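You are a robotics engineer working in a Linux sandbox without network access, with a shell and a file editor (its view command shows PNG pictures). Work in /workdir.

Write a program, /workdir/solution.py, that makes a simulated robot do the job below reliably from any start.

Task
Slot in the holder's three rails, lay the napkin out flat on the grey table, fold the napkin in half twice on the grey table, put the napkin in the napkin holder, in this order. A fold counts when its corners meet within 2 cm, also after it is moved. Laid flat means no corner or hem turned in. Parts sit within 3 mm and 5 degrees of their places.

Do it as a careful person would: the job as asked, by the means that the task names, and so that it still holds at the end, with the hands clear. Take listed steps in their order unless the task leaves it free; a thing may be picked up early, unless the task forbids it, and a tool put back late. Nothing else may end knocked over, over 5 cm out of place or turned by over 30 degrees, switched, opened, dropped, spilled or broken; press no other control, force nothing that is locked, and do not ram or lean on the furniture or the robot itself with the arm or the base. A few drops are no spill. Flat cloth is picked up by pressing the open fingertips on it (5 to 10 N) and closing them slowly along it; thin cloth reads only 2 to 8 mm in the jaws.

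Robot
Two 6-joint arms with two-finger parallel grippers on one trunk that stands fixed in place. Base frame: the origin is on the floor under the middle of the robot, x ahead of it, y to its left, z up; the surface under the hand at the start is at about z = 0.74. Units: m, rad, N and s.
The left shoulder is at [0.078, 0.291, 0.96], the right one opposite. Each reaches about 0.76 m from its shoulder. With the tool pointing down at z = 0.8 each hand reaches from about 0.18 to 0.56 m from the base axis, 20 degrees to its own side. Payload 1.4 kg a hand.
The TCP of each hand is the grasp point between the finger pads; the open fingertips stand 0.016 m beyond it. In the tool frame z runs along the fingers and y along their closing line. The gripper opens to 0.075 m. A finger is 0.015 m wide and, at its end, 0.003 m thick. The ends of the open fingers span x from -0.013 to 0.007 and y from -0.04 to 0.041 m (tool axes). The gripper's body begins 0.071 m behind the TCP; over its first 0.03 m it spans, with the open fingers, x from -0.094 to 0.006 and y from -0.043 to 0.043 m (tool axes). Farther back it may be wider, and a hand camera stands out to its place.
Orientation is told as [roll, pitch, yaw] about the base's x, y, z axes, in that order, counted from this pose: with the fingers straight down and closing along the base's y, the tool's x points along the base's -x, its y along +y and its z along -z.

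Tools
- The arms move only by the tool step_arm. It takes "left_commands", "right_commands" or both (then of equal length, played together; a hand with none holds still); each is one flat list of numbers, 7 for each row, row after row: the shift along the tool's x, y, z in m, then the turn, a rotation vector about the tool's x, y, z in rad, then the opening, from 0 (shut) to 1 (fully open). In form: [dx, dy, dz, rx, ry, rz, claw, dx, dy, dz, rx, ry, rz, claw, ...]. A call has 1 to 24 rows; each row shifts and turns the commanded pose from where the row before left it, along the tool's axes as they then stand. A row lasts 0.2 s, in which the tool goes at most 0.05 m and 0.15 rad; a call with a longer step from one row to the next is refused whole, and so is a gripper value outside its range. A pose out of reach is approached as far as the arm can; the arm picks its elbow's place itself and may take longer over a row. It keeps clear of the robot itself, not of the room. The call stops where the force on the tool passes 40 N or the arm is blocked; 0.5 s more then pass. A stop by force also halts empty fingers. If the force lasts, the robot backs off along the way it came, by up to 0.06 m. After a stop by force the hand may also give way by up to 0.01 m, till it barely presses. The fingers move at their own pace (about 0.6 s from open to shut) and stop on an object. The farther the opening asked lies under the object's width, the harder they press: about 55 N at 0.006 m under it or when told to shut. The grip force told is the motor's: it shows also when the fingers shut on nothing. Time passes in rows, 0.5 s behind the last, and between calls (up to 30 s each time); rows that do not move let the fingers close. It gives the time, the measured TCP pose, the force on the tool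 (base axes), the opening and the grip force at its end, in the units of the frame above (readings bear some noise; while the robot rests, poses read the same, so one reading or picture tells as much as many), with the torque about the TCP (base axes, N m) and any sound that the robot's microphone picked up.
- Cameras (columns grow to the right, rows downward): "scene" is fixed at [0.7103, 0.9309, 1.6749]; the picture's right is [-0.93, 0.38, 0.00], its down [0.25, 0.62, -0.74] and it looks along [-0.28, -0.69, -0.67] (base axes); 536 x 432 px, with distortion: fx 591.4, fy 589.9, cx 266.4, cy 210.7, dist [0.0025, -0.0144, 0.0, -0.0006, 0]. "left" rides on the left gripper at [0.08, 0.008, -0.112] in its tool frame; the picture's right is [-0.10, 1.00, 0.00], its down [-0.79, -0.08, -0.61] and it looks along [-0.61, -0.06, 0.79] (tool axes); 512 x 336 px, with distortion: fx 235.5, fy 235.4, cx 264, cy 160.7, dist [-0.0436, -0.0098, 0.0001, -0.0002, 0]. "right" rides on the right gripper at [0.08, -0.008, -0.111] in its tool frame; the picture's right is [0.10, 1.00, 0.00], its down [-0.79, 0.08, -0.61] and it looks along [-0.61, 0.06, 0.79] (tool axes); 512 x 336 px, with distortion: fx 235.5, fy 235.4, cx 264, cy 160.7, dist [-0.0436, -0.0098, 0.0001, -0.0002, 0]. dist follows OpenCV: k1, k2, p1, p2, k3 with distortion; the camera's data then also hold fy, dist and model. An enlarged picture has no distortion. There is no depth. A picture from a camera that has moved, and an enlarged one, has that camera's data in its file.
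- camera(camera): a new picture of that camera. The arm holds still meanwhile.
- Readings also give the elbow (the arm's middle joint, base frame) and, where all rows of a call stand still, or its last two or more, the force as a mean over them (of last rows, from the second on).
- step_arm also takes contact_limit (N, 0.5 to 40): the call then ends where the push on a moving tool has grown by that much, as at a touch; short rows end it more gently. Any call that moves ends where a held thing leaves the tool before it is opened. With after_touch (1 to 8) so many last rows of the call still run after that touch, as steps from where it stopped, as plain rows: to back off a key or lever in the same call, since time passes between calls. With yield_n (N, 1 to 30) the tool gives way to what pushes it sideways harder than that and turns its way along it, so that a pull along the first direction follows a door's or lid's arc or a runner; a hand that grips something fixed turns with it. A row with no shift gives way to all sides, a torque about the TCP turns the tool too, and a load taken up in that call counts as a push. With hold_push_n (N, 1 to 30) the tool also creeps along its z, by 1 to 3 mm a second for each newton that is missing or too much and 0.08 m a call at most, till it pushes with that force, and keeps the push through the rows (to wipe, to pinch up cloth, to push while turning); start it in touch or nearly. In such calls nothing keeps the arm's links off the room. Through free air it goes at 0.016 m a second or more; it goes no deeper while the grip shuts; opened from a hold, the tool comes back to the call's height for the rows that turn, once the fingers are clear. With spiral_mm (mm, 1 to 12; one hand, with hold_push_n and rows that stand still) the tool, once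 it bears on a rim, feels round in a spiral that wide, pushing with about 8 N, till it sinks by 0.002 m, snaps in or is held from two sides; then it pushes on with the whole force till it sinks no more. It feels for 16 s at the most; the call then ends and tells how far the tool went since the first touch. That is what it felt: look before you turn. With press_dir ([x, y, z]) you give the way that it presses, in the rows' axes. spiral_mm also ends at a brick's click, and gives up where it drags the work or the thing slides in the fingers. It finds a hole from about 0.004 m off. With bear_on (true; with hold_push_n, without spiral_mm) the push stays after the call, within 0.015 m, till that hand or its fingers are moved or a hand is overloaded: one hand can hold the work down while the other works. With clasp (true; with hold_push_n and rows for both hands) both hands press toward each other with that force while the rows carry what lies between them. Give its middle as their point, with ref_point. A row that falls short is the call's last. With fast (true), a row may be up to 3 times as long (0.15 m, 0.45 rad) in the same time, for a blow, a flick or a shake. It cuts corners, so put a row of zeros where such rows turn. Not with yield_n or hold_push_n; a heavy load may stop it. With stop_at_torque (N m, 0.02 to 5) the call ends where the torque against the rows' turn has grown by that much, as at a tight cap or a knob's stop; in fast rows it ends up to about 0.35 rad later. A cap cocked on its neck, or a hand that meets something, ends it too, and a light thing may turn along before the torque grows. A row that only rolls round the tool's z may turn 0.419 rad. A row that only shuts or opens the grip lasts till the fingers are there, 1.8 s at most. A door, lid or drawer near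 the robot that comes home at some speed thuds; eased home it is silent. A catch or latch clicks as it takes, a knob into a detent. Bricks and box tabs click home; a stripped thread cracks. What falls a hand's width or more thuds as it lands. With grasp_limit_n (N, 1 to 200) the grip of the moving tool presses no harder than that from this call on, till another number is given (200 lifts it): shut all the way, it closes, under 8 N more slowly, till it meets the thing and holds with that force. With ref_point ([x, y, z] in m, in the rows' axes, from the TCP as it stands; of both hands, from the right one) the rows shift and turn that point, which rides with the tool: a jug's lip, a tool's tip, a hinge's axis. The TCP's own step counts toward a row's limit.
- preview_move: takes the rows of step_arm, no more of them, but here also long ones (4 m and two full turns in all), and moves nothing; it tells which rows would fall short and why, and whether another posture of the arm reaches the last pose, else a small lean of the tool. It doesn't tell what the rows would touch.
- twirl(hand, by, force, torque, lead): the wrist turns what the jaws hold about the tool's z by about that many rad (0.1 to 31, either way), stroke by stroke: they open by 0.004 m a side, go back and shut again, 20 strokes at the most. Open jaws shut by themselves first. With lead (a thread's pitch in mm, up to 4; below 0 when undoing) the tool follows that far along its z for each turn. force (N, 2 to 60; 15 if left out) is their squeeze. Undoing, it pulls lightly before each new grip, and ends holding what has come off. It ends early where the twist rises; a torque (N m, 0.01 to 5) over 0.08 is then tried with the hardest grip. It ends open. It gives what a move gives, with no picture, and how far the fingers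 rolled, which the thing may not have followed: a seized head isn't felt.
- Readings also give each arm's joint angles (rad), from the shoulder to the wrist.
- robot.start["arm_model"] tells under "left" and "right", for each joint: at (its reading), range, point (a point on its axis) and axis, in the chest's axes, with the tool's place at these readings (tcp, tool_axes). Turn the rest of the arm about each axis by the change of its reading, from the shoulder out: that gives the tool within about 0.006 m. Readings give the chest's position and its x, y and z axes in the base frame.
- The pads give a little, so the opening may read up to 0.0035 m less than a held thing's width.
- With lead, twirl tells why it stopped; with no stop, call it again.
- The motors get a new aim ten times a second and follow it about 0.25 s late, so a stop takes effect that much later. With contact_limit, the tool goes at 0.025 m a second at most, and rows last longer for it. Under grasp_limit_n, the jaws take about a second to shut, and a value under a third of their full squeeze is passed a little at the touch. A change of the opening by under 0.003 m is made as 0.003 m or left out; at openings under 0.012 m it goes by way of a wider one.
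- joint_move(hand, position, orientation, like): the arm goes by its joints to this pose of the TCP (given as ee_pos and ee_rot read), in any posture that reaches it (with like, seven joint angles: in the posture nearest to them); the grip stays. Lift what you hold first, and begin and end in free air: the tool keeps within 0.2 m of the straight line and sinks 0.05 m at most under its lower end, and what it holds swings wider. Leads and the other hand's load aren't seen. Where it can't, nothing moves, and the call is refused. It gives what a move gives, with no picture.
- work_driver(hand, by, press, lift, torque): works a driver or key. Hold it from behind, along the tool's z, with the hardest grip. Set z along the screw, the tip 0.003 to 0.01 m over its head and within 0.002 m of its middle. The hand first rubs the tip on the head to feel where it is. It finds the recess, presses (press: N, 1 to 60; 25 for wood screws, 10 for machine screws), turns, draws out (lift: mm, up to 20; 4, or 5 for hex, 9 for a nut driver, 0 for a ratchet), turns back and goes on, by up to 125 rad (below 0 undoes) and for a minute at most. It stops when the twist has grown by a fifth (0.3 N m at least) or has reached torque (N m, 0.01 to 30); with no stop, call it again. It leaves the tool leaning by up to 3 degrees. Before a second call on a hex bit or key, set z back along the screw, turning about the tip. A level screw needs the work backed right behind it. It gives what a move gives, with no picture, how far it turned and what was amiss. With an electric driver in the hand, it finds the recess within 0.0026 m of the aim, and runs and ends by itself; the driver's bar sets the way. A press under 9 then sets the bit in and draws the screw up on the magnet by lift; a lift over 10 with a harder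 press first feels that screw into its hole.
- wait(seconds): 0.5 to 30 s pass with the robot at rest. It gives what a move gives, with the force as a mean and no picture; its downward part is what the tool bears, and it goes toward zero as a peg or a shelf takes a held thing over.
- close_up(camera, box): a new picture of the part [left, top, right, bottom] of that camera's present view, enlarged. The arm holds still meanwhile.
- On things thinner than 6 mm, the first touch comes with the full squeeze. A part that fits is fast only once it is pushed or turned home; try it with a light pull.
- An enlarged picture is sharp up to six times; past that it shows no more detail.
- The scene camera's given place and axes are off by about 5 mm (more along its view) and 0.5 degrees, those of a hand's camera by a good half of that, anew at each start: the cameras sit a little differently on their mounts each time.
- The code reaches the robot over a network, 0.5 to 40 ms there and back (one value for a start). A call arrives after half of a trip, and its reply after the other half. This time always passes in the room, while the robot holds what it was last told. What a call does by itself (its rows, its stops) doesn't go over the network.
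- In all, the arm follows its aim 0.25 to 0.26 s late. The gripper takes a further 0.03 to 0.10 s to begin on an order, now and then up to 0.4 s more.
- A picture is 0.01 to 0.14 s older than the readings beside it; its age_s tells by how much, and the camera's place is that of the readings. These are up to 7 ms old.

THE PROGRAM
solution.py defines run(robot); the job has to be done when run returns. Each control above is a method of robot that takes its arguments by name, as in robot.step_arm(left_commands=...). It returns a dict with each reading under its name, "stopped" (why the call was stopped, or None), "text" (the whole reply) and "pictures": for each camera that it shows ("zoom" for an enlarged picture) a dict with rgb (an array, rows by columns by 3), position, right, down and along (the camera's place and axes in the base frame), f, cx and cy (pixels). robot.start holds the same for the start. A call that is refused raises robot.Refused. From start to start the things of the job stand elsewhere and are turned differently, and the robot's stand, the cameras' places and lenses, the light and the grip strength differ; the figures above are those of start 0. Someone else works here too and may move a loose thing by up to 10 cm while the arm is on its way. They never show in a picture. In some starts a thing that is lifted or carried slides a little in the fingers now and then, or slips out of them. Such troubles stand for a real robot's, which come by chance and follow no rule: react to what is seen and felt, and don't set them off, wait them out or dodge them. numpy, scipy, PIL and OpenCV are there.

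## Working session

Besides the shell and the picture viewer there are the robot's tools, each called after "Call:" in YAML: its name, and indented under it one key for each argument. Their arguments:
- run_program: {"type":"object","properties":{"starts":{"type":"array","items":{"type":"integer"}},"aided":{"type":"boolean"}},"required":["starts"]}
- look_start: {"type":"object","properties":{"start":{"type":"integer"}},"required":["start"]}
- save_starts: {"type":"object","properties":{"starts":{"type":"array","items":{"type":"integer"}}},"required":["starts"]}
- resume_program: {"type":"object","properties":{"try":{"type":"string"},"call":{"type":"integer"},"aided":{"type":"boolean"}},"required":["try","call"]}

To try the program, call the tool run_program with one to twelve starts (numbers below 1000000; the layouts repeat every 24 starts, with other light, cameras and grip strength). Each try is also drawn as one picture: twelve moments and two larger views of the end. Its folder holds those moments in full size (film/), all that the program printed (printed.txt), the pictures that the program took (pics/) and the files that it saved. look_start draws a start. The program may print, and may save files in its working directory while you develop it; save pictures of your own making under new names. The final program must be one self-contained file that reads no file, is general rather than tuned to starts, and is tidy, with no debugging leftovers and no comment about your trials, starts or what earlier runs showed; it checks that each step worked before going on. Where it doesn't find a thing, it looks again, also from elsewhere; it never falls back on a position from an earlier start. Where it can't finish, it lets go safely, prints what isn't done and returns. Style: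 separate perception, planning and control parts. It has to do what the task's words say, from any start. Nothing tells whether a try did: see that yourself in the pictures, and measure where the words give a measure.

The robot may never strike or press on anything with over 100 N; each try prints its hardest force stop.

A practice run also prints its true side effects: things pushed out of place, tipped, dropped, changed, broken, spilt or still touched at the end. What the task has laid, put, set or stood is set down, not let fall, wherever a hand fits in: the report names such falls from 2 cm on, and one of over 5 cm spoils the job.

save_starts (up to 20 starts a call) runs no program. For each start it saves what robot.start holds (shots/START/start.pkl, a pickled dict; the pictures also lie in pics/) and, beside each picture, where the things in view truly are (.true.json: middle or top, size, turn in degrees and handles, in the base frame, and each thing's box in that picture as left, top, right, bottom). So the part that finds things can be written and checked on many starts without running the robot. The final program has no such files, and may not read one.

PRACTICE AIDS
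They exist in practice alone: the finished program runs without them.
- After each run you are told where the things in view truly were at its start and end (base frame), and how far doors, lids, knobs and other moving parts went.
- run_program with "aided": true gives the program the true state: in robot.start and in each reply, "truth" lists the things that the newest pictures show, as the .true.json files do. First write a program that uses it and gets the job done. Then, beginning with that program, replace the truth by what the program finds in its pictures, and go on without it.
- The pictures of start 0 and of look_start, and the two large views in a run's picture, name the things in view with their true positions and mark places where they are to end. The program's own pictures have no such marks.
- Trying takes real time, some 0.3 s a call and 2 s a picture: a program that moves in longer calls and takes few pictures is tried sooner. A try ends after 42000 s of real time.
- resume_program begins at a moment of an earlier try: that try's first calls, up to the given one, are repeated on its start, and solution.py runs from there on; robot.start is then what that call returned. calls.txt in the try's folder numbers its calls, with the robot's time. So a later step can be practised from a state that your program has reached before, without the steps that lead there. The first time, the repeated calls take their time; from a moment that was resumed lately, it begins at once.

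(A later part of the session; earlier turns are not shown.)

```bash
cd /workdir && ls && ls parts && wc -l parts/*
```

```text
an1.py
an10.py
an11.py
an12.py
an13.py
an14.py
an2.py
an3.py
an4.py
an5.py
an6.py
an7.py
an8.py
an9.py
build.py
coll.pkl
crop.py
ed.py
err.pkl
err2.pkl
exp.py
expc.py
grid.py
lib.py
parts
pics
pin.py
plan.py
runs
sheet.py
shots
solution.py
start0
t1.py
view
base0.py
dev.py
p00_head.py
p05_dev.py
p10_geometry.py
p20_view.py
p22_holder.py
p24_calibration.py
p30_napkin.py
p32_sheet.py
p40_kin.py
p42_poses.py
p44_grips.py
p60_control.py
p70_job.py
p72_cloth.py
p74_spread.py
   18 parts/base0.py
   93 parts/dev.py
   31 parts/p00_head.py
   40 parts/p05_dev.py
   91 parts/p10_geometry.py
  170 parts/p20_view.py
   71 parts/p22_holder.py
   93 parts/p24_calibration.py
  105 parts/p30_napkin.py
   66 parts/p32_sheet.py
   98 parts/p40_kin.py
   77 parts/p42_poses.py
   98 parts/p44_grips.py
  218 parts/p60_control.py
  103 parts/p70_job.py
   90 parts/p72_cloth.py
   79 parts/p74_spread.py
 1541 total
```

```bash
cd /workdir && cat parts/p00* parts/p05* parts/p10* parts/p20*
```

```text
"""Builds the napkin holder, spreads the napkin, folds it twice and puts it in the holder."""

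import copy

import cv2
import numpy as np
from scipy import ndimage
from scipy.spatial.transform import Rotation

HANDS = ("left", "right")
TABLE_Z = 0.74
NEAREST_X = 0.21
STAND_FRONT, STAND_Z, STAND_HALF = 0.16, 0.82, 0.03

# The holder, measured from the middle of its underside.
BASE_HALF, BASE_TOP = 0.127, 0.008
MIRROR_HALF = 0.104
POST_AT, POST_HALF, POST_TOP = 0.115, 0.010, 0.038
CHEEK_TOP = 0.0275
PEARL_Z, PEARL_RADIUS = 0.0445, 0.007

RAIL_LENGTH, RAIL_WIDTH, RAIL_HEIGHT = 0.208, 0.012, 0.024
RAIL_HALF = np.array([RAIL_LENGTH, RAIL_WIDTH, RAIL_HEIGHT]) / 2
DEBUG = {}  #DEV

JAW_TRAVEL = 0.075
FINGERTIP = np.array([-0.003, 0.0, 0.016])
FINGER_SHAPE = ((0.005, 0, 0.016), (0.005, 0.003, 0.016), (-0.010, 0, 0.016), (0.015, 0.016, -0.05),
                (0.017, 0.019, -0.069), (-0.05, 0, -0.069), (0.0, 0.019, -0.075))

NAPKIN_SIDE = 0.33
import sys, os, time, pickle  #DEV
np.set_printoptions(precision=4, suppress=True, linewidth=190)  #DEV
DEV = dict(pics=[], t0=time.time(), file=None, truth=None, tag='')  #DEV
def log(*a):  #DEV
    if DEV['file'] is None: DEV['file'] = open('log.txt', 'a', buffering=1) if '/runs/' in os.getcwd() else sys.stdout  #DEV
    print(*a, file=DEV['file'])  #DEV
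def record(rig, camera, picture, reply, view):  #DEV
    watch()  #DEV
    DEV['truth'] = reply.get('truth', DEV['truth']); n = len(DEV['pics']); DEV['pics'].append(n)  #DEV
    os.makedirs('rec', exist_ok=True)  #DEV
    pic = dict(picture); pic['rgb'] = cv2.imencode('.png', picture['rgb'][..., ::-1])[1]  #DEV
    pickle.dump(dict(pic=pic, cam=camera, tag=DEV['tag'], grey=rig.grey[camera], truth=reply.get('truth'), fingers=np.packbits(view.fingers), cal=(view.pose.p, view.pose.R), tools={h: (a.pose.p, a.pose.R) for h, a in rig.arms.items()}, qs={h: a.q for h, a in rig.arms.items()}, lead={h: a.lead for h, a in rig.arms.items()}, lag={h: a.aim_q - a.q for h, a in rig.arms.items()}, r={k: v for k, v in rig.reply.items() if k not in ('pictures', 'text', 'truth')}), open(f'rec/{n:03d}.pkl', 'wb'))  #DEV
    log(f'  pic {n} {camera} {DEV["tag"]}')  #DEV
def trace(rig, chunks):  #DEV
    watch()  #DEV
    for l in rig.reply['text'].splitlines():  #DEV
        if not l.startswith(('left_', 'right_', 'time_s', 'chest', 'left joints allow', 'right joints allow', 'truth', 'stops so far')): log('    TEXT', l[:300])  #DEV
    for a, c in chunks.items(): log(f"    t={rig.reply['time_s']:.1f} real={time.time()-DEV['t0']:.0f} {a.name[0]} n={len(c)} tip={(a.tip*1000).round(1)} miss={(a.miss*1000).round(1)} rot={np.degrees(rotvec(a.goal.R@a.pose.R.T)).round(1)} lag={((a.aim_q-a.q)*1000).round(0)} F={rig.reply[a.name+'_wrist_force']} w={a.width} gf={a.squeeze} {rig.reply['stopped'] or ''}")  #DEV
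def truth(name): return [t for t in DEV['truth'] if t['name'] == name]  #DEV
def start_number(): return int(os.getcwd().split('start')[-1].split('_')[0])  #DEV
DEV['limit'] = 1500  #DEV
def watch():  #DEV
    if '/runs/' in os.getcwd() and time.time() - DEV['t0'] > DEV['limit']: raise KeyboardInterrupt('watchdog')  #DEV
class Counted:  #DEV
    def __init__(s, robot, n=0): s.r = robot; s.start = robot.start; s.Refused = robot.Refused; DEV['calls'] = n  #DEV
    def __getattr__(s, k):  #DEV
        def f(**kw): DEV['calls'] += 1; return getattr(s.r, k)(**kw)  #DEV
        return f  #DEV
def checkpoint(b, name, **extra):  #DEV
    c = b.calibration; d = dict(start=b.rig.robot.start, calls=DEV['calls'], state=c.state, spread=c.spread, reply={k: v for k, v in b.rig.reply.items() if k != 'pictures'}, slotted=[(p.p, p.R) for p in b.slotted], extra=extra, arms={h: {k: getattr(a, k) for k in ('aim_q', 'goal_q', 'lead', 'push', 'opening', 'motors')} for h, a in b.rig.arms.items()})  #DEV
    pickle.dump(d, open(f'ck_{name}.pkl', 'wb')); log('CHECKPOINT', name, 'call', DEV['calls'])  #DEV
def restore(cls, robot, file):  #DEV
    d = pickle.load(open(file, 'rb')); r = Counted(robot, d['calls']); r.start = d['start']; b = cls(r)  #DEV
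    b.calibration = c = Calibration(b.arms, Pose()); c.state, c.spread = d['state'], d['spread']; b.rig.read(d['reply']); b.slotted = [Pose(*p) for p in d['slotted']]  #DEV
    for h, a in b.rig.arms.items():  #DEV
        a.__dict__.update(d['arms'][h]); a.calibrate(c.state[c.part[a]][:6], c.state[c.part[a]][6:])  #DEV
    return b, d['extra']  #DEV
def napkin_truth(tag=''):  #DEV
    for t in (truth('napkin') if DEV['truth'] else [])[:1]:  #DEV
        oc = np.array(t['own_corners']); log('NAPKIN', tag, 'open', t['lies_open'], 'top', t['top_z'], (oc * 1000).round().astype(int).tolist(), 'sides', (np.linalg.norm(oc - np.roll(oc, 1, 0), axis=1) * 1000).round())  #DEV


# =============================================================================
# Geometry
# =============================================================================

UP = np.array([0.0, 0.0, 1.0])
FINGERS_DOWN = np.diag([-1.0, 1.0, -1.0])


def unit(v):
    v = np.asarray(v, float)
    return v / max(np.linalg.norm(v), 1e-12)


def norm(v):
    return float(np.linalg.norm(v))


def rot(vector):
    return cv2.Rodrigues(np.asarray(vector, float).reshape(3, 1))[0]


def rotvec(matrix):
    sine = np.array([matrix[2, 1] - matrix[1, 2], matrix[0, 2] - matrix[2, 0], matrix[1, 0] - matrix[0, 1]]) / 2
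    angle = np.arctan2(norm(sine), (np.trace(matrix) - 1) / 2)
    return unit(sine) * angle if angle < 3 else Rotation.from_matrix(matrix).as_rotvec()


def heading(v):
    return float(np.arctan2(v[1], v[0]))


def direction(angle):
    return np.array([np.cos(angle), np.sin(angle), 0.0])


def wrap(angle, period=2 * np.pi):
    return (angle + period / 2) % period - period / 2


def at_height(point, z):
    return np.array([point[0], point[1], z], float)


class Pose:
    """A rigid frame: origin p and axes R (columns)."""

    def __init__(self, p=(0.0, 0.0, 0.0), R=None):
        self.p = np.array(p, float)
        self.R = np.eye(3) if R is None else np.array(R, float)

    def __matmul__(self, other):
        if isinstance(other, Pose):
            return Pose(self.R @ other.p + self.p, self.R @ other.R)
        return np.asarray(other, float) @ self.R.T + self.p

    def inverse(self):
        return Pose(-self.R.T @ self.p, self.R.T)

    def shifted(self, shift):
        return Pose(self.p + shift, self.R)

    def turned(self, vector, pivot=None):
        pivot = self.p if pivot is None else pivot
        turn = rot(vector)
        return Pose(pivot + turn @ (self.p - pivot), turn @ self.R)

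    def toward(self, other, part):
        return Pose(self.p + part * (other.p - self.p), self.R @ rot(part * rotvec(self.R.T @ other.R)))

    def error_to(self, other):
        """The shift and the turn, in base axes, that lead to another frame."""
        return np.r_[other.p - self.p, rotvec(other.R @ self.R.T)]

    def gap(self, other):
        """Distance and angle to another frame."""
        return norm(other.p - self.p), norm(rotvec(self.R.T @ other.R))

    @property
    def yaw(self):
        return heading(self.R[:, 0])


def flat_pose(point, yaw):
    return Pose(point, rot(yaw * UP))


def tool_axes(yaw, lean=(0.0, 0.0)):
    """Fingers down and turned by yaw, then leaning toward the level vector lean by its length."""
    return rot([lean[1], -lean[0], 0.0]) @ rot(yaw * UP) @ FINGERS_DOWN


# =============================================================================
# Perception: pictures and colours
# =============================================================================

class View:
    """A picture with its camera model. grey is the table's colour in that camera."""

    def __init__(self, picture, grey=None):
        self.rgb = picture["rgb"]
        axes = np.array([picture["right"], picture["down"], picture["along"]], float).T
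        self.pose = Pose(picture["position"], Rotation.from_matrix(axes).as_matrix())
        self.focal = np.array([picture["f"], picture.get("fy", picture["f"])], float)
        self.centre = np.array([picture["cx"], picture["cy"]], float)
        self.dist = np.array(picture.get("dist", np.zeros(5)), float)
        self.size = np.array(self.rgb.shape[1::-1])
        logs = np.log(cv2.GaussianBlur(self.rgb.astype(np.float32), (0, 0), 0.6) + 8)
        red, blue = logs[..., 0] - logs[..., 1], logs[..., 2] - logs[..., 1]
        self.light = logs[..., 1]
        self.grey = self.table_colour(red, blue) if grey is None else grey
        self.red, self.blue = red - np.float32(self.grey[0]), blue - np.float32(self.grey[1])
        self.light = self.light - np.float32(self.grey[2])
        self.fingers = np.zeros(self.light.shape, bool)

    def mark_fingers(self, tool, width):
        """Marks what the gripper that carries the camera hides."""
        parts = [[[0.018, y, z] for y in np.linspace(-0.052, 0.052, 5) for z in (-0.067, -0.1)]]
        parts += [[[x, side * (width / 2 + y), z] for x, y, z in FINGER_SHAPE] for side in (-1, 1)]
        mask = np.zeros(self.light.shape, np.uint8)
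        for part in parts:
            cv2.fillConvexPoly(mask, cv2.convexHull(self.project(tool @ part).astype(np.int32)), 1)
        margin = 2 * int(0.022 * self.focal[0]) + 1
        self.fingers = cv2.dilate(mask, cv2.getStructuringElement(cv2.MORPH_ELLIPSE, (margin, margin))) > 0

    def mark_balls(self, balls):
        """Marks what balls, rows of x, y, z and radius, may hide."""
        mask = self.fingers.astype(np.uint8)
        for centre, radius in zip(balls[:, :3], balls[:, 3] + 0.018):
            depth = (centre - self.pose.p) @ self.pose.R[:, 2]
            if depth > 0.5 * norm(centre - self.pose.p):
                cv2.circle(mask, tuple(int(v) for v in self.project(centre)), int(self.focal[0] * radius / depth), 1, -1)
        self.fingers = mask > 0

    def table_colour(self, red, blue):
        """The commonest colour where the table in front of the robot must lie."""
        x, y = np.meshgrid(np.linspace(0.28, 0.72, 45), np.linspace(-0.55, 0.55, 110))
        pixels = self.project(np.c_[x.ravel(), y.ravel(), np.full(x.size, TABLE_Z)])
        u, v = np.round(pixels[self.shows(pixels)]).astype(int).T
        colours = np.c_[red[v, u], blue[v, u], self.light[v, u]]
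        colours = colours[(np.abs(colours[:, :2]).max(axis=1) < 0.25) & (colours[:, 2] > 4.45)
                          & (self.rgb[v, u].max(axis=1) < 245)]
        if len(colours) < 20:
            return np.array([0.0, 0.0, 5.0])
        trials = colours[::max(1, len(colours) // 150)]
        near = np.abs(trials[:, None, :2] - colours[None, :, :2]).max(axis=2) < 0.02
        return np.median(colours[near[near.sum(axis=1).argmax()]], axis=0)

    def placed(self, pose):
        """The same picture, taken to be seen from another camera pose."""
        other = copy.copy(self)
        other.pose = pose
        return other

    def project(self, points):
        local = (np.asarray(points, float) - self.pose.p) @ self.pose.R
        x, y = (local[..., i] / np.maximum(local[..., 2], 1e-4) for i in (0, 1))
        k1, k2, p1, p2 = self.dist[:4]
        r2 = np.minimum(x * x + y * y, 2.2)
        scale = 1 + k1 * r2 + k2 * r2 * r2
        bent = np.stack([x * scale + 2 * p1 * x * y + p2 * (r2 + 2 * x * x),
                         y * scale + 2 * p2 * x * y + p1 * (r2 + 2 * y * y)], axis=-1)
        return np.clip(bent * self.focal + self.centre, -1e4, 1e4)

    def rays(self, pixels):
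        bent = (np.asarray(pixels, float) - self.centre) / self.focal
        straight = bent
        for _ in range(6):
            r2 = (straight ** 2).sum(axis=-1, keepdims=True)
            straight = bent / (1 + self.dist[0] * r2 + self.dist[1] * r2 * r2)
        return np.concatenate([straight, np.ones_like(straight[..., :1])], axis=-1) @ self.pose.R.T

    def on_level(self, pixels, z):
        rays = self.rays(pixels)
        return self.pose.p + rays * ((z - self.pose.p[2]) / np.minimum(rays[..., 2:], -1e-3))

    def shows(self, pixels, margin=1):
        return ((pixels >= margin) & (pixels <= self.size - 1 - margin)).all(axis=-1)

    def sample(self, image, pixels):
        """Values of an image of this view at the pixels; 0 outside."""
        pixels = np.asarray(pixels, np.float32)
        grid = pixels if pixels.ndim == 3 else pixels.reshape(-1, 1, 2)
        values = cv2.remap(image.astype(np.float32, copy=False), grid, None, cv2.INTER_LINEAR)
        return values.reshape(pixels.shape[:-1])

    @property
    def purple(self):
        return np.minimum(self.red, self.blue * 1.3)

    @property
    def gold(self):
        return np.maximum(-self.blue - 0.5 * np.maximum(self.red, 0), 0) * (self.red > -0.08)

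    @property
    def copper(self):
        return np.clip(self.red, -0.05, 0.3) * (self.blue < 0.1) * (self.blue > -0.4)


class Chart:
    """A level grid over the table: rows along x, columns along y."""

    def __init__(self, low, high, cell):
        self.low, self.cell = np.array(low[:2], float), cell
        self.shape = tuple(np.ceil((np.array(high[:2]) - self.low) / cell).astype(int) + 1)

    def points(self, z):
        return self.point(np.moveaxis(np.indices(self.shape), 0, -1), z)

    def point(self, index, z):
        xy = self.low + self.cell * np.asarray(index, float)
        return np.concatenate([xy, np.full_like(xy[..., :1], z)], axis=-1)

    def index(self, points):
        return (np.asarray(points, float)[..., :2] - self.low) / self.cell

    def draw(self, view, image, z):
        return view.sample(image, view.project(self.points(z)))


def find_steps(view, image, points, along, toward, reach, least):
    """Looks across model edges for the image's rise in the direction toward.

    Gives the pixels found, the edges' normals in the picture, and which of them count."""
    pixels = view.project(points)
    tangent = view.project(points + 1e-3 * along) - pixels
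    tangent /= np.maximum(np.linalg.norm(tangent, axis=1, keepdims=True), 1e-9)
    normal = tangent[:, ::-1] * [1, -1]
    normal *= np.where(((view.project(points + 1e-3 * toward) - pixels) * normal).sum(axis=1) < 0, -1, 1)[:, None]
    offsets = np.arange(-reach - 3, reach + 3.01, 0.5)
    lines = pixels[:, None] + offsets[None, :, None] * normal[:, None]
    profile = sum(view.sample(image, lines + side * tangent[:, None]) for side in (-1.5, 0, 1.5)) / 3
    rise = ndimage.gaussian_filter1d(profile, 2.0, axis=1, order=1)[:, 5:-5] * 6
    best = (rise * (1 - 0.3 * (offsets[5:-5] / (reach + 1)) ** 2))[:, 1:-1].argmax(axis=1) + 1
    before, peak, after = (rise[np.arange(len(best)), best + i] for i in (-1, 0, 1))
    fine = np.clip(0.5 * (before - after) / np.minimum(before - 2 * peak + after, -1e-6), -1, 1)
    found = pixels + (offsets[5:-5][best] + 0.5 * fine)[:, None] * normal
    return found, normal, view.shows(found, 4) & view.shows(pixels, 4) & (peak > least)


def fit_edges(view, frame, points, found, normal, guess, slack, pivot, scale):
    """Moves a frame so that its points fall on the edges found.

    slack tells how far it may well be from the guess (shift, then turn about the pivot).
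    Gives the frame, the errors in pixels and the fit's covariance for errors of one pixel."""
    def pose_of(v):
        return guess.turned(v[3:], pivot).shifted(v[:3])

    def misfit(v):
        return ((view.project(pose_of(v) @ points) - found) * normal).sum(axis=1)

    turn = rotvec(frame.R @ guess.R.T)
    v = np.r_[frame.p - guess.turned(turn, pivot).p, turn]
    for _ in range(6):
        errors = misfit(v)
        slopes = np.array([(misfit(v + 1e-5 * axis) - errors) / 1e-5 for axis in np.eye(6)]).T
        weights = 1 / (1 + (errors / scale) ** 2) ** 2 / max(scale, 1.0) ** 2
        normal_matrix = slopes.T @ (weights[:, None] * slopes) + np.diag(1 / np.square(slack))
        v = v - np.linalg.solve(normal_matrix, slopes.T @ (weights * errors) + v / np.square(slack))
    return pose_of(v), misfit(v), np.linalg.inv(normal_matrix)
```

```bash
cd /workdir && cat parts/p22* parts/p24* parts/p30* parts/p32*
```

```text
# =============================================================================
# Perception: the holder
# =============================================================================

def spot_holder(view, near=None):
    """The holder's rough pose from its copper frame, and how well that shows."""
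    low, high = ((0.1, -0.45), (0.9, 0.75)) if near is None else (near.p - 0.27, near.p + 0.27)
    chart = Chart(low, high, 0.004)
    copper = chart.draw(view, np.minimum(view.copper, 0.2) / 0.2, TABLE_Z + BASE_TOP)
    grid = np.moveaxis(np.indices((75, 75)), 0, -1) * chart.cell - 37 * chart.cell
    best = (-1.0, None)
    for yaw in np.radians(np.arange(-44, 45, 4)):
        ring = np.abs(grid @ rot(yaw * UP)[:2, :2]).max(axis=-1)
        frame = (ring > MIRROR_HALF) & (ring < BASE_HALF)
        around = ~frame & (ring > MIRROR_HALF - 0.02) & (ring < BASE_HALF + 0.015)
        score = cv2.filter2D(copper, -1, (frame / frame.sum() - around / around.sum()).astype(np.float32),
                             borderType=cv2.BORDER_CONSTANT)
        index = np.unravel_index(score.argmax(), score.shape)
        if score[index] > best[0]:
            best = (float(score[index]), flat_pose(chart.point(index, TABLE_Z), yaw))
    return best[1], best[0]


def holder_edges(eye):
    """Points on the copper frame's edges as seen from eye (holder axes), their run and the copper's side."""
    points, along, toward = [], [], []
    for side in range(4):
        out, run = direction(side * np.pi / 2), direction((side + 1) * np.pi / 2)
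        outer_z = 0.0022 if eye @ out > BASE_HALF else BASE_TOP - 0.0004
        for half, z, sign in ((MIRROR_HALF, BASE_TOP, 1), (BASE_HALF - 0.0002, outer_z, -1)):
            for s in np.linspace(-0.094, 0.094, 40):
                points.append(half * out + s * run + z * UP)
                along.append(run)
                toward.append(sign * out)
    return np.array(points), np.array(along), np.array(toward)


def hidden_by(box, half, eye, points):
    """Which points lie behind a box (pose of its middle, half sizes) as seen from the eye."""
    start = box.inverse() @ eye
    rays = box.inverse() @ points - start
    rays[np.abs(rays) < 1e-9] = 1e-9
    a, b = (-np.asarray(half) - start) / rays, (np.asarray(half) - start) / rays
    enter, leave = np.minimum(a, b).max(axis=1), np.maximum(a, b).min(axis=1)
    return (enter < leave) & (enter < 1) & (leave > 0)


def fit_holder(view, guess, slack, reaches=(14, 7, 3, 2), rails=()):
    """Refines the holder's pose on the frame's edges. Gives it, the count of points that agree, and its covariance."""
    points, along, toward = holder_edges(guess.inverse() @ view.pose.p)
    clear = np.ones(len(points), bool)
    for x, y in ((-1, -1), (-1, 1), (1, -1), (1, 1)):
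        post = guess @ Pose([x * POST_AT, y * POST_AT, 0.03])
        clear &= ~hidden_by(post, (0.014, 0.014, 0.022), view.pose.p, guess @ points)
    for rail in rails:
        clear &= ~hidden_by(rail, RAIL_HALF + 0.002, view.pose.p, guess @ points)
    points, along, toward = points[clear], along[clear], toward[clear]
    blocked = cv2.dilate((view.fingers | (view.purple > 0.12)).astype(np.uint8), np.ones((7, 7), np.uint8))
    copper, frame = view.copper, guess
    for reach in reaches:
        found, normal, good = find_steps(view, copper, frame @ points, along @ frame.R.T, toward @ frame.R.T,
                                         reach, 0.06)
        good &= view.sample(blocked, found) == 0
        if good.sum() < 20:
            return frame, 0, None
        frame, errors, spread = fit_edges(view, frame, points[good], found[good], normal[good], guess, slack,
                                          view.pose.p, max(0.25 * reach, 0.7))
    DEBUG['holder'] = (found[good], errors, points[good])  #DEV
    return frame, int((np.abs(errors) < 0.8).sum()), spread


# =============================================================================
# Perception: where the hands truly are
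# =============================================================================

def find_fingertips(views, predicted):
    """The pixels of the fingertips, in pictures of one hand camera with the same opening. None if they don't show."""
    light, tips = np.max([view.light for view in views], axis=0), []
    for u, v in np.round(predicted).astype(int):
        window = np.exp(cv2.resize(light[v - 16:v + 17, u - 16:u + 17], None, fx=4, fy=4, interpolation=cv2.INTER_CUBIC))
        finger, behind = np.percentile(window, 5), np.median(window[:20])
        labels = ndimage.label(window < (finger + min(behind, 1.0)) / 2)[0]
        if finger > 0.7 * behind or not labels[-1].any():
            return None
        rows, columns = np.nonzero(labels == np.bincount(labels[-1][labels[-1] > 0]).argmax())
        top = rows <= rows.min() + 8
        if rows.min() == 0 or np.ptp(columns[top]) > 40:
            return None
        tips.append([u - 16.5 + (columns[top].mean() + 0.5) / 4, v - 16.5 + (rows.min() + 0.5) / 4])
    return np.array(tips)


class Calibration:
    """A Kalman filter over the holder's place and each arm's joint offsets and camera mount.

    The joints' readings are off by some degrees. Pictures of the holder tell by how much."""

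    JOINT_NOISE = np.array([3, 3, 2, 4, 4, 5]) * 1e-3
    PIXEL_NOISE = 3.0

    def __init__(self, arms, holder):
        self.part = {arm: slice(3 + 12 * i, 15 + 12 * i) for i, arm in enumerate(arms)}
        self.state = np.r_[holder.p[:2], holder.yaw, np.zeros(24)]
        self.spread = np.diag(np.r_[0.03, 0.03, 0.1, np.tile([0.012] + [0.035] * 5 + [0.0025] * 3 + [0.004] * 3, 2)] ** 2)
        for arm in arms:
            slopes = np.zeros((3, len(self.state)))
            slopes[:, self.part[arm]][:, :6] = arm.chain.jacobian(arm.q)[1][:3]
            self.update(np.zeros(3), slopes, 0.008 ** 2 * np.eye(3))

    @property
    def holder(self):
        return flat_pose(at_height(self.state, TABLE_Z), self.state[2])

    def update(self, error, slopes, noise, gate=np.inf):
        inverse = np.linalg.inv(slopes @ self.spread @ slopes.T + noise)
        log(f'  cal chi {error @ inverse @ error:.1f} err', (error * 1000).round(1))  #DEV
        if error @ inverse @ error > gate:
            return False
        gain = self.spread @ slopes.T @ inverse
        self.state = self.state + gain @ error
        self.spread = self.spread - gain @ slopes @ self.spread
        for arm, part in self.part.items():
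            arm.calibrate(self.state[part][:6], self.state[part][6:])
        return True

    def forget_holder(self, holder):
        """Starts the holder's place anew, for it has been moved."""
        self.state[:3] = *holder.p[:2], holder.yaw
        self.spread[:3], self.spread[:, :3] = 0.0, 0.0
        self.spread[:3, :3] = np.diag(np.square([0.03, 0.03, 0.1]))

    def add_holder(self, arm, view, seen, spread):
        """Takes in the holder's pose as seen in a picture of that arm. Tells whether it agrees with the rest."""
        tool, joints = arm.chain.jacobian(arm.q, arm.mount.p)
        camera = tool @ arm.mount
        slopes = np.zeros((6, len(self.state)))
        slopes[:, self.part[arm]] = np.c_[joints, np.kron(np.eye(2), tool.R)]
        slopes[[0, 1, 5], [0, 1, 2]] = -1
        slopes[:3, 2] = -np.cross(UP, camera.p - self.holder.p)
        noise = self.PIXEL_NOISE ** 2 * spread + joints @ np.diag(self.JOINT_NOISE ** 2) @ joints.T
        return self.update(camera.error_to(self.holder @ seen.inverse() @ view.pose), slopes, noise, gate=40)

    def add_touch(self, arm, height):
        """Takes in that the arm's fingertips stand at this height."""
        tool, joints = arm.chain.jacobian(arm.q, FINGERTIP)
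        slopes = np.zeros((1, len(self.state)))
        slopes[0, self.part[arm]][:6] = joints[2]
        self.update(np.array([height - (tool @ FINGERTIP)[2]]), slopes, 0.002 ** 2 * np.eye(1), gate=20)

    def add_fingertips(self, arm, views):
        """Takes in where the open fingertips show in the arm's camera."""
        tips = np.array([[0.0055, side * (arm.width / 2 + 0.0027), FINGERTIP[2]] for side in (-1, 1)])

        def pixels(change):
            return views[0].placed(arm.mount.turned(change[3:]).shifted(change[:3])).project(tips).ravel()

        predicted = pixels(np.zeros(6))
        found = find_fingertips(views, predicted.reshape(2, 2))
        if found is not None:
            slopes = np.zeros((4, len(self.state)))
            slopes[:, self.part[arm]][:, 6:] = np.array([(pixels(1e-5 * axis) - predicted) / 1e-5 for axis in np.eye(6)]).T
            self.update(found.ravel() - predicted, slopes, np.eye(4), gate=25)


# =============================================================================
# Perception: the napkin
# =============================================================================

TABLE_CHART = Chart((0.1, -0.75), (0.9, 0.5), 0.002)


class Corner:
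    """A tip of the napkin's outline. flaw is small where it looks like one of its own corners, lying flat."""

    def __init__(self, point, inward, hems, flaw):
        self.point, self.inward, self.hems, self.flaw = point, inward, hems, flaw


class Sight:
    """What one picture shows of purple cloth, drawn on the table's plan."""

    def __init__(self, view, z=TABLE_Z + 0.001):
        self.view, self.z = view, z
        points = TABLE_CHART.points(z)
        pixels = view.project(points)
        ahead = (points - view.pose.p) @ view.pose.R[:, 2] > 0.6 * np.linalg.norm(points - view.pose.p, axis=-1)
        self.known = ahead & view.shows(pixels, 2) & (view.sample(view.fingers, pixels) == 0)
        self.distance = np.where(self.known, np.linalg.norm(points - view.pose.p, axis=-1), np.inf)
        self.purple = view.sample(view.purple, pixels) * self.known
        self.light = view.sample(view.light, pixels)
        strong = self.purple[self.purple > 0.18]
        self.level = 0.5 * np.median(strong) if strong.size else 0.18
        cloth = cv2.morphologyEx((self.purple > self.level).astype(np.uint8), cv2.MORPH_OPEN, np.ones((2, 2), np.uint8))
        self.cloth = ndimage.binary_fill_holes(cloth)

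    def outline(self, region):
        """Points 1.5 mm apart round the cloth that lies in the region, and which of them are truly seen."""
        labels = ndimage.label(self.cloth)[0]
        counts = np.bincount(labels[region & self.cloth], minlength=1)
        if counts.max() < 100:
            return np.zeros((0, 3)), np.zeros(0, bool)
        piece = labels == counts.argmax()
        near = ndimage.binary_dilation(piece, iterations=2)
        shade = np.where(ndimage.binary_erosion(piece), 2 * self.level, self.purple * near).astype(np.float32)
        fine = cv2.resize(shade, None, fx=3, fy=3, interpolation=cv2.INTER_LINEAR) > self.level
        ring = max(cv2.findContours(fine.astype(np.uint8), cv2.RETR_EXTERNAL, cv2.CHAIN_APPROX_NONE)[0], key=len)
        ring = ndimage.gaussian_filter1d((ring[:, 0, ::-1] - 1) / 3, 2, axis=0, mode="wrap")
        if cv2.contourArea(ring.astype(np.float32), True) < 0:
            ring = ring[::-1]
        run = np.r_[0, np.cumsum(np.linalg.norm(np.diff(ring, axis=0), axis=1))] * TABLE_CHART.cell
        ring = np.stack([np.interp(np.arange(0, run[-1], 0.0015), run, ring[:, i]) for i in (0, 1)], axis=1)
        seen = ndimage.binary_erosion(self.known, iterations=2)[tuple(np.round(ring).astype(int).T)]
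        return TABLE_CHART.point(ring, self.z), seen

    def corners(self, region):
        points, seen = self.outline(region)
        if len(points) < 60:
            return []
        back, on = np.roll(points, 13, axis=0) - points, np.roll(points, -13, axis=0) - points
        angles = np.arctan2(np.cross(on, back)[:, 2], (on * back).sum(axis=1)) % (2 * np.pi)
        tips = (angles == ndimage.minimum_filter1d(angles, 17, mode="wrap")) & (angles < np.radians(152))
        return [self.corner_at(points, i) for i in np.flatnonzero(tips)
                if seen.take(np.arange(i - 12, i + 13), mode="wrap").all()]

    def corner_at(self, points, index):
        """Fits the two hems that meet at this point of the outline."""
        hems, wobble = [], 0.0
        for sign in (1, -1):
            hem = points.take(index + sign * np.arange(3, 19), axis=0, mode="wrap")
            _, spread, axes = np.linalg.svd(hem - hem.mean(axis=0))
            hems.append((hem.mean(axis=0), axes[0] * np.sign(axes[0] @ (hem[-1] - hem[0]))))
            wobble += spread[1] / 4
        (first, one), (second, two) = hems
        angle, inward = np.arccos(np.clip(one @ two, -1, 1)), unit(one + two)
        meet = first + one * np.linalg.lstsq(np.c_[one, -two], second - first, rcond=None)[0][0]
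        blunt = norm(meet - points[index])
        point = meet if blunt < 0.005 else points[index]
        wedge = np.array([point + a * one + b * two for a in np.linspace(0.005, 0.03, 7) for b in np.linspace(0.005, 0.03, 7)])
        shading = ndimage.map_coordinates(self.light, TABLE_CHART.index(wedge).T, order=1).std()
        flaws = np.array([(angle - np.pi / 2) / 0.2, wobble / 0.001, blunt / 0.003, shading / 0.06])
        corner = Corner(point, inward, (one, two), norm(flaws))
        corner.flaws = flaws  #DEV
        return corner


class Napkin:
    """The napkin as several pictures show it together. found is False if none does."""

    def __init__(self, sights, keep_out=None):
        self.sights = sights
        nearest = np.argmin([sight.distance for sight in sights], axis=0)
        known = np.any([sight.known for sight in sights], axis=0)
        cloth = np.take_along_axis(np.array([sight.cloth for sight in sights]), nearest[None], axis=0)[0]
        labels = ndimage.label(cloth if keep_out is None else cloth & ~keep_out)[0]
        counts = np.bincount(labels[labels > 0], minlength=1)
        self.found = counts.max() * TABLE_CHART.cell ** 2 > 0.004
        if not self.found:
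            return
        self.mask = ndimage.binary_fill_holes(labels == counts.argmax())
        self.points = TABLE_CHART.point(np.argwhere(self.mask), TABLE_Z)
        self.centre, self.area = self.points.mean(axis=0), len(self.points) * TABLE_CHART.cell ** 2
        self.unseen = TABLE_CHART.point(np.argwhere(ndimage.binary_dilation(self.mask, iterations=6) & ~known & ~self.mask),
                                        TABLE_Z)
        self.corners = []
        for corner in sorted((c for sight in sights for c in sight.corners(self.mask)), key=lambda c: c.flaw):
            if all(norm(corner.point - other.point) > 0.025 for other in self.corners):
                self.corners.append(corner)


class Sheet:
    """The napkin lying as a rectangle: frame is its middle, half its half sizes."""

    RIM = np.array([point for s in np.linspace(-1, 1, 12, endpoint=False) for point in ((s, -1), (1, s), (-s, 1), (-1, -s))])

    def __init__(self, frame, half):
        self.frame, self.half = frame, np.array(half, float)

    @classmethod
    def around(cls, napkin, half):
        """The rectangle of these half sizes, the longer one first, that covers the napkin best."""
        box = cv2.boxPoints(cv2.minAreaRect(napkin.points[:, :2].astype(np.float32)))
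        longer = max(box[1] - box[0], box[2] - box[1], key=norm)
        period = np.pi / 2 if half[0] == half[1] else np.pi
        return cls(flat_pose(at_height(box.mean(axis=0), TABLE_Z), wrap(heading(longer), period)), half)

    def at(self, u, v):
        """The point at these parts of the half sizes."""
        return self.frame @ [u * self.half[0], v * self.half[1], 0.0]

    def outline_in(self, sight):
        local = self.frame.inverse() @ TABLE_CHART.points(TABLE_Z)
        points, seen = sight.outline((np.abs(local[..., :2]) < self.half + 0.02).all(axis=-1))
        return points[seen]

    def fitted(self, points, give=0.004):
        """The rectangle that fits outline points best. Its half sizes may give by about so much."""
        sheet = self
        for scale in (0.02, 0.01, 0.005, 0.003, 0.003):
            local = (sheet.frame.inverse() @ points)[:, :2]
            axis = (np.abs(local) - sheet.half).argmax(axis=1)
            normal = np.eye(2)[axis] * np.sign(local)
            errors = (local * normal).sum(axis=1) - sheet.half[axis]
            slopes = np.c_[normal, local[:, 0] * normal[:, 1] - local[:, 1] * normal[:, 0], np.abs(normal)]
            weights = 1 / (1 + (errors / scale) ** 2) / 0.01 ** 2
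            firm = 1 / np.square([0.03, 0.03, 0.3, give, give])
            step = np.linalg.solve(slopes.T @ (weights[:, None] * slopes) + np.diag(firm),
                                   slopes.T @ (weights * errors) + firm * np.r_[0, 0, 0, self.half - sheet.half])
            sheet = Sheet(sheet.frame @ flat_pose([step[0], step[1], 0.0], step[2]), sheet.half + step[3:])
        return sheet

    def faults(self, sight, points):
        """How far the cloth's outline strays from each point of the rim; nan where the picture doesn't show."""
        rim = np.array([self.at(u, v) for u, v in self.RIM])
        shown = ndimage.map_coordinates(ndimage.binary_erosion(sight.known, iterations=6), TABLE_CHART.index(rim).T, order=0)
        if len(points) == 0:
            return np.full(len(rim), np.nan)
        gaps = np.linalg.norm(rim[:, None, :2] - points[None, :, :2], axis=-1).min(axis=1)
        return np.where(shown, gaps, np.nan)


def measure_sheet(napkin, half):
    """The napkin as a rectangle of about these half sizes, and its rim's faults (nan where unseen)."""
    guess, sheets, faults = Sheet.around(napkin, half), [], []
    for sight in napkin.sights:
        points = guess.outline_in(sight)
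        if len(points) > 150:
            sheets.append(guess.fitted(points))
            faults.append(sheets[-1].faults(sight, points))
    if not sheets:
        return guess, np.full(len(Sheet.RIM), np.nan)
    turn = np.mean([wrap(sheet.frame.yaw - guess.frame.yaw) for sheet in sheets])
    frame = flat_pose(np.mean([sheet.frame.p for sheet in sheets], axis=0), guess.frame.yaw + turn)
    return Sheet(frame, np.mean([sheet.half for sheet in sheets], axis=0)), np.fmin.reduce(faults)
```

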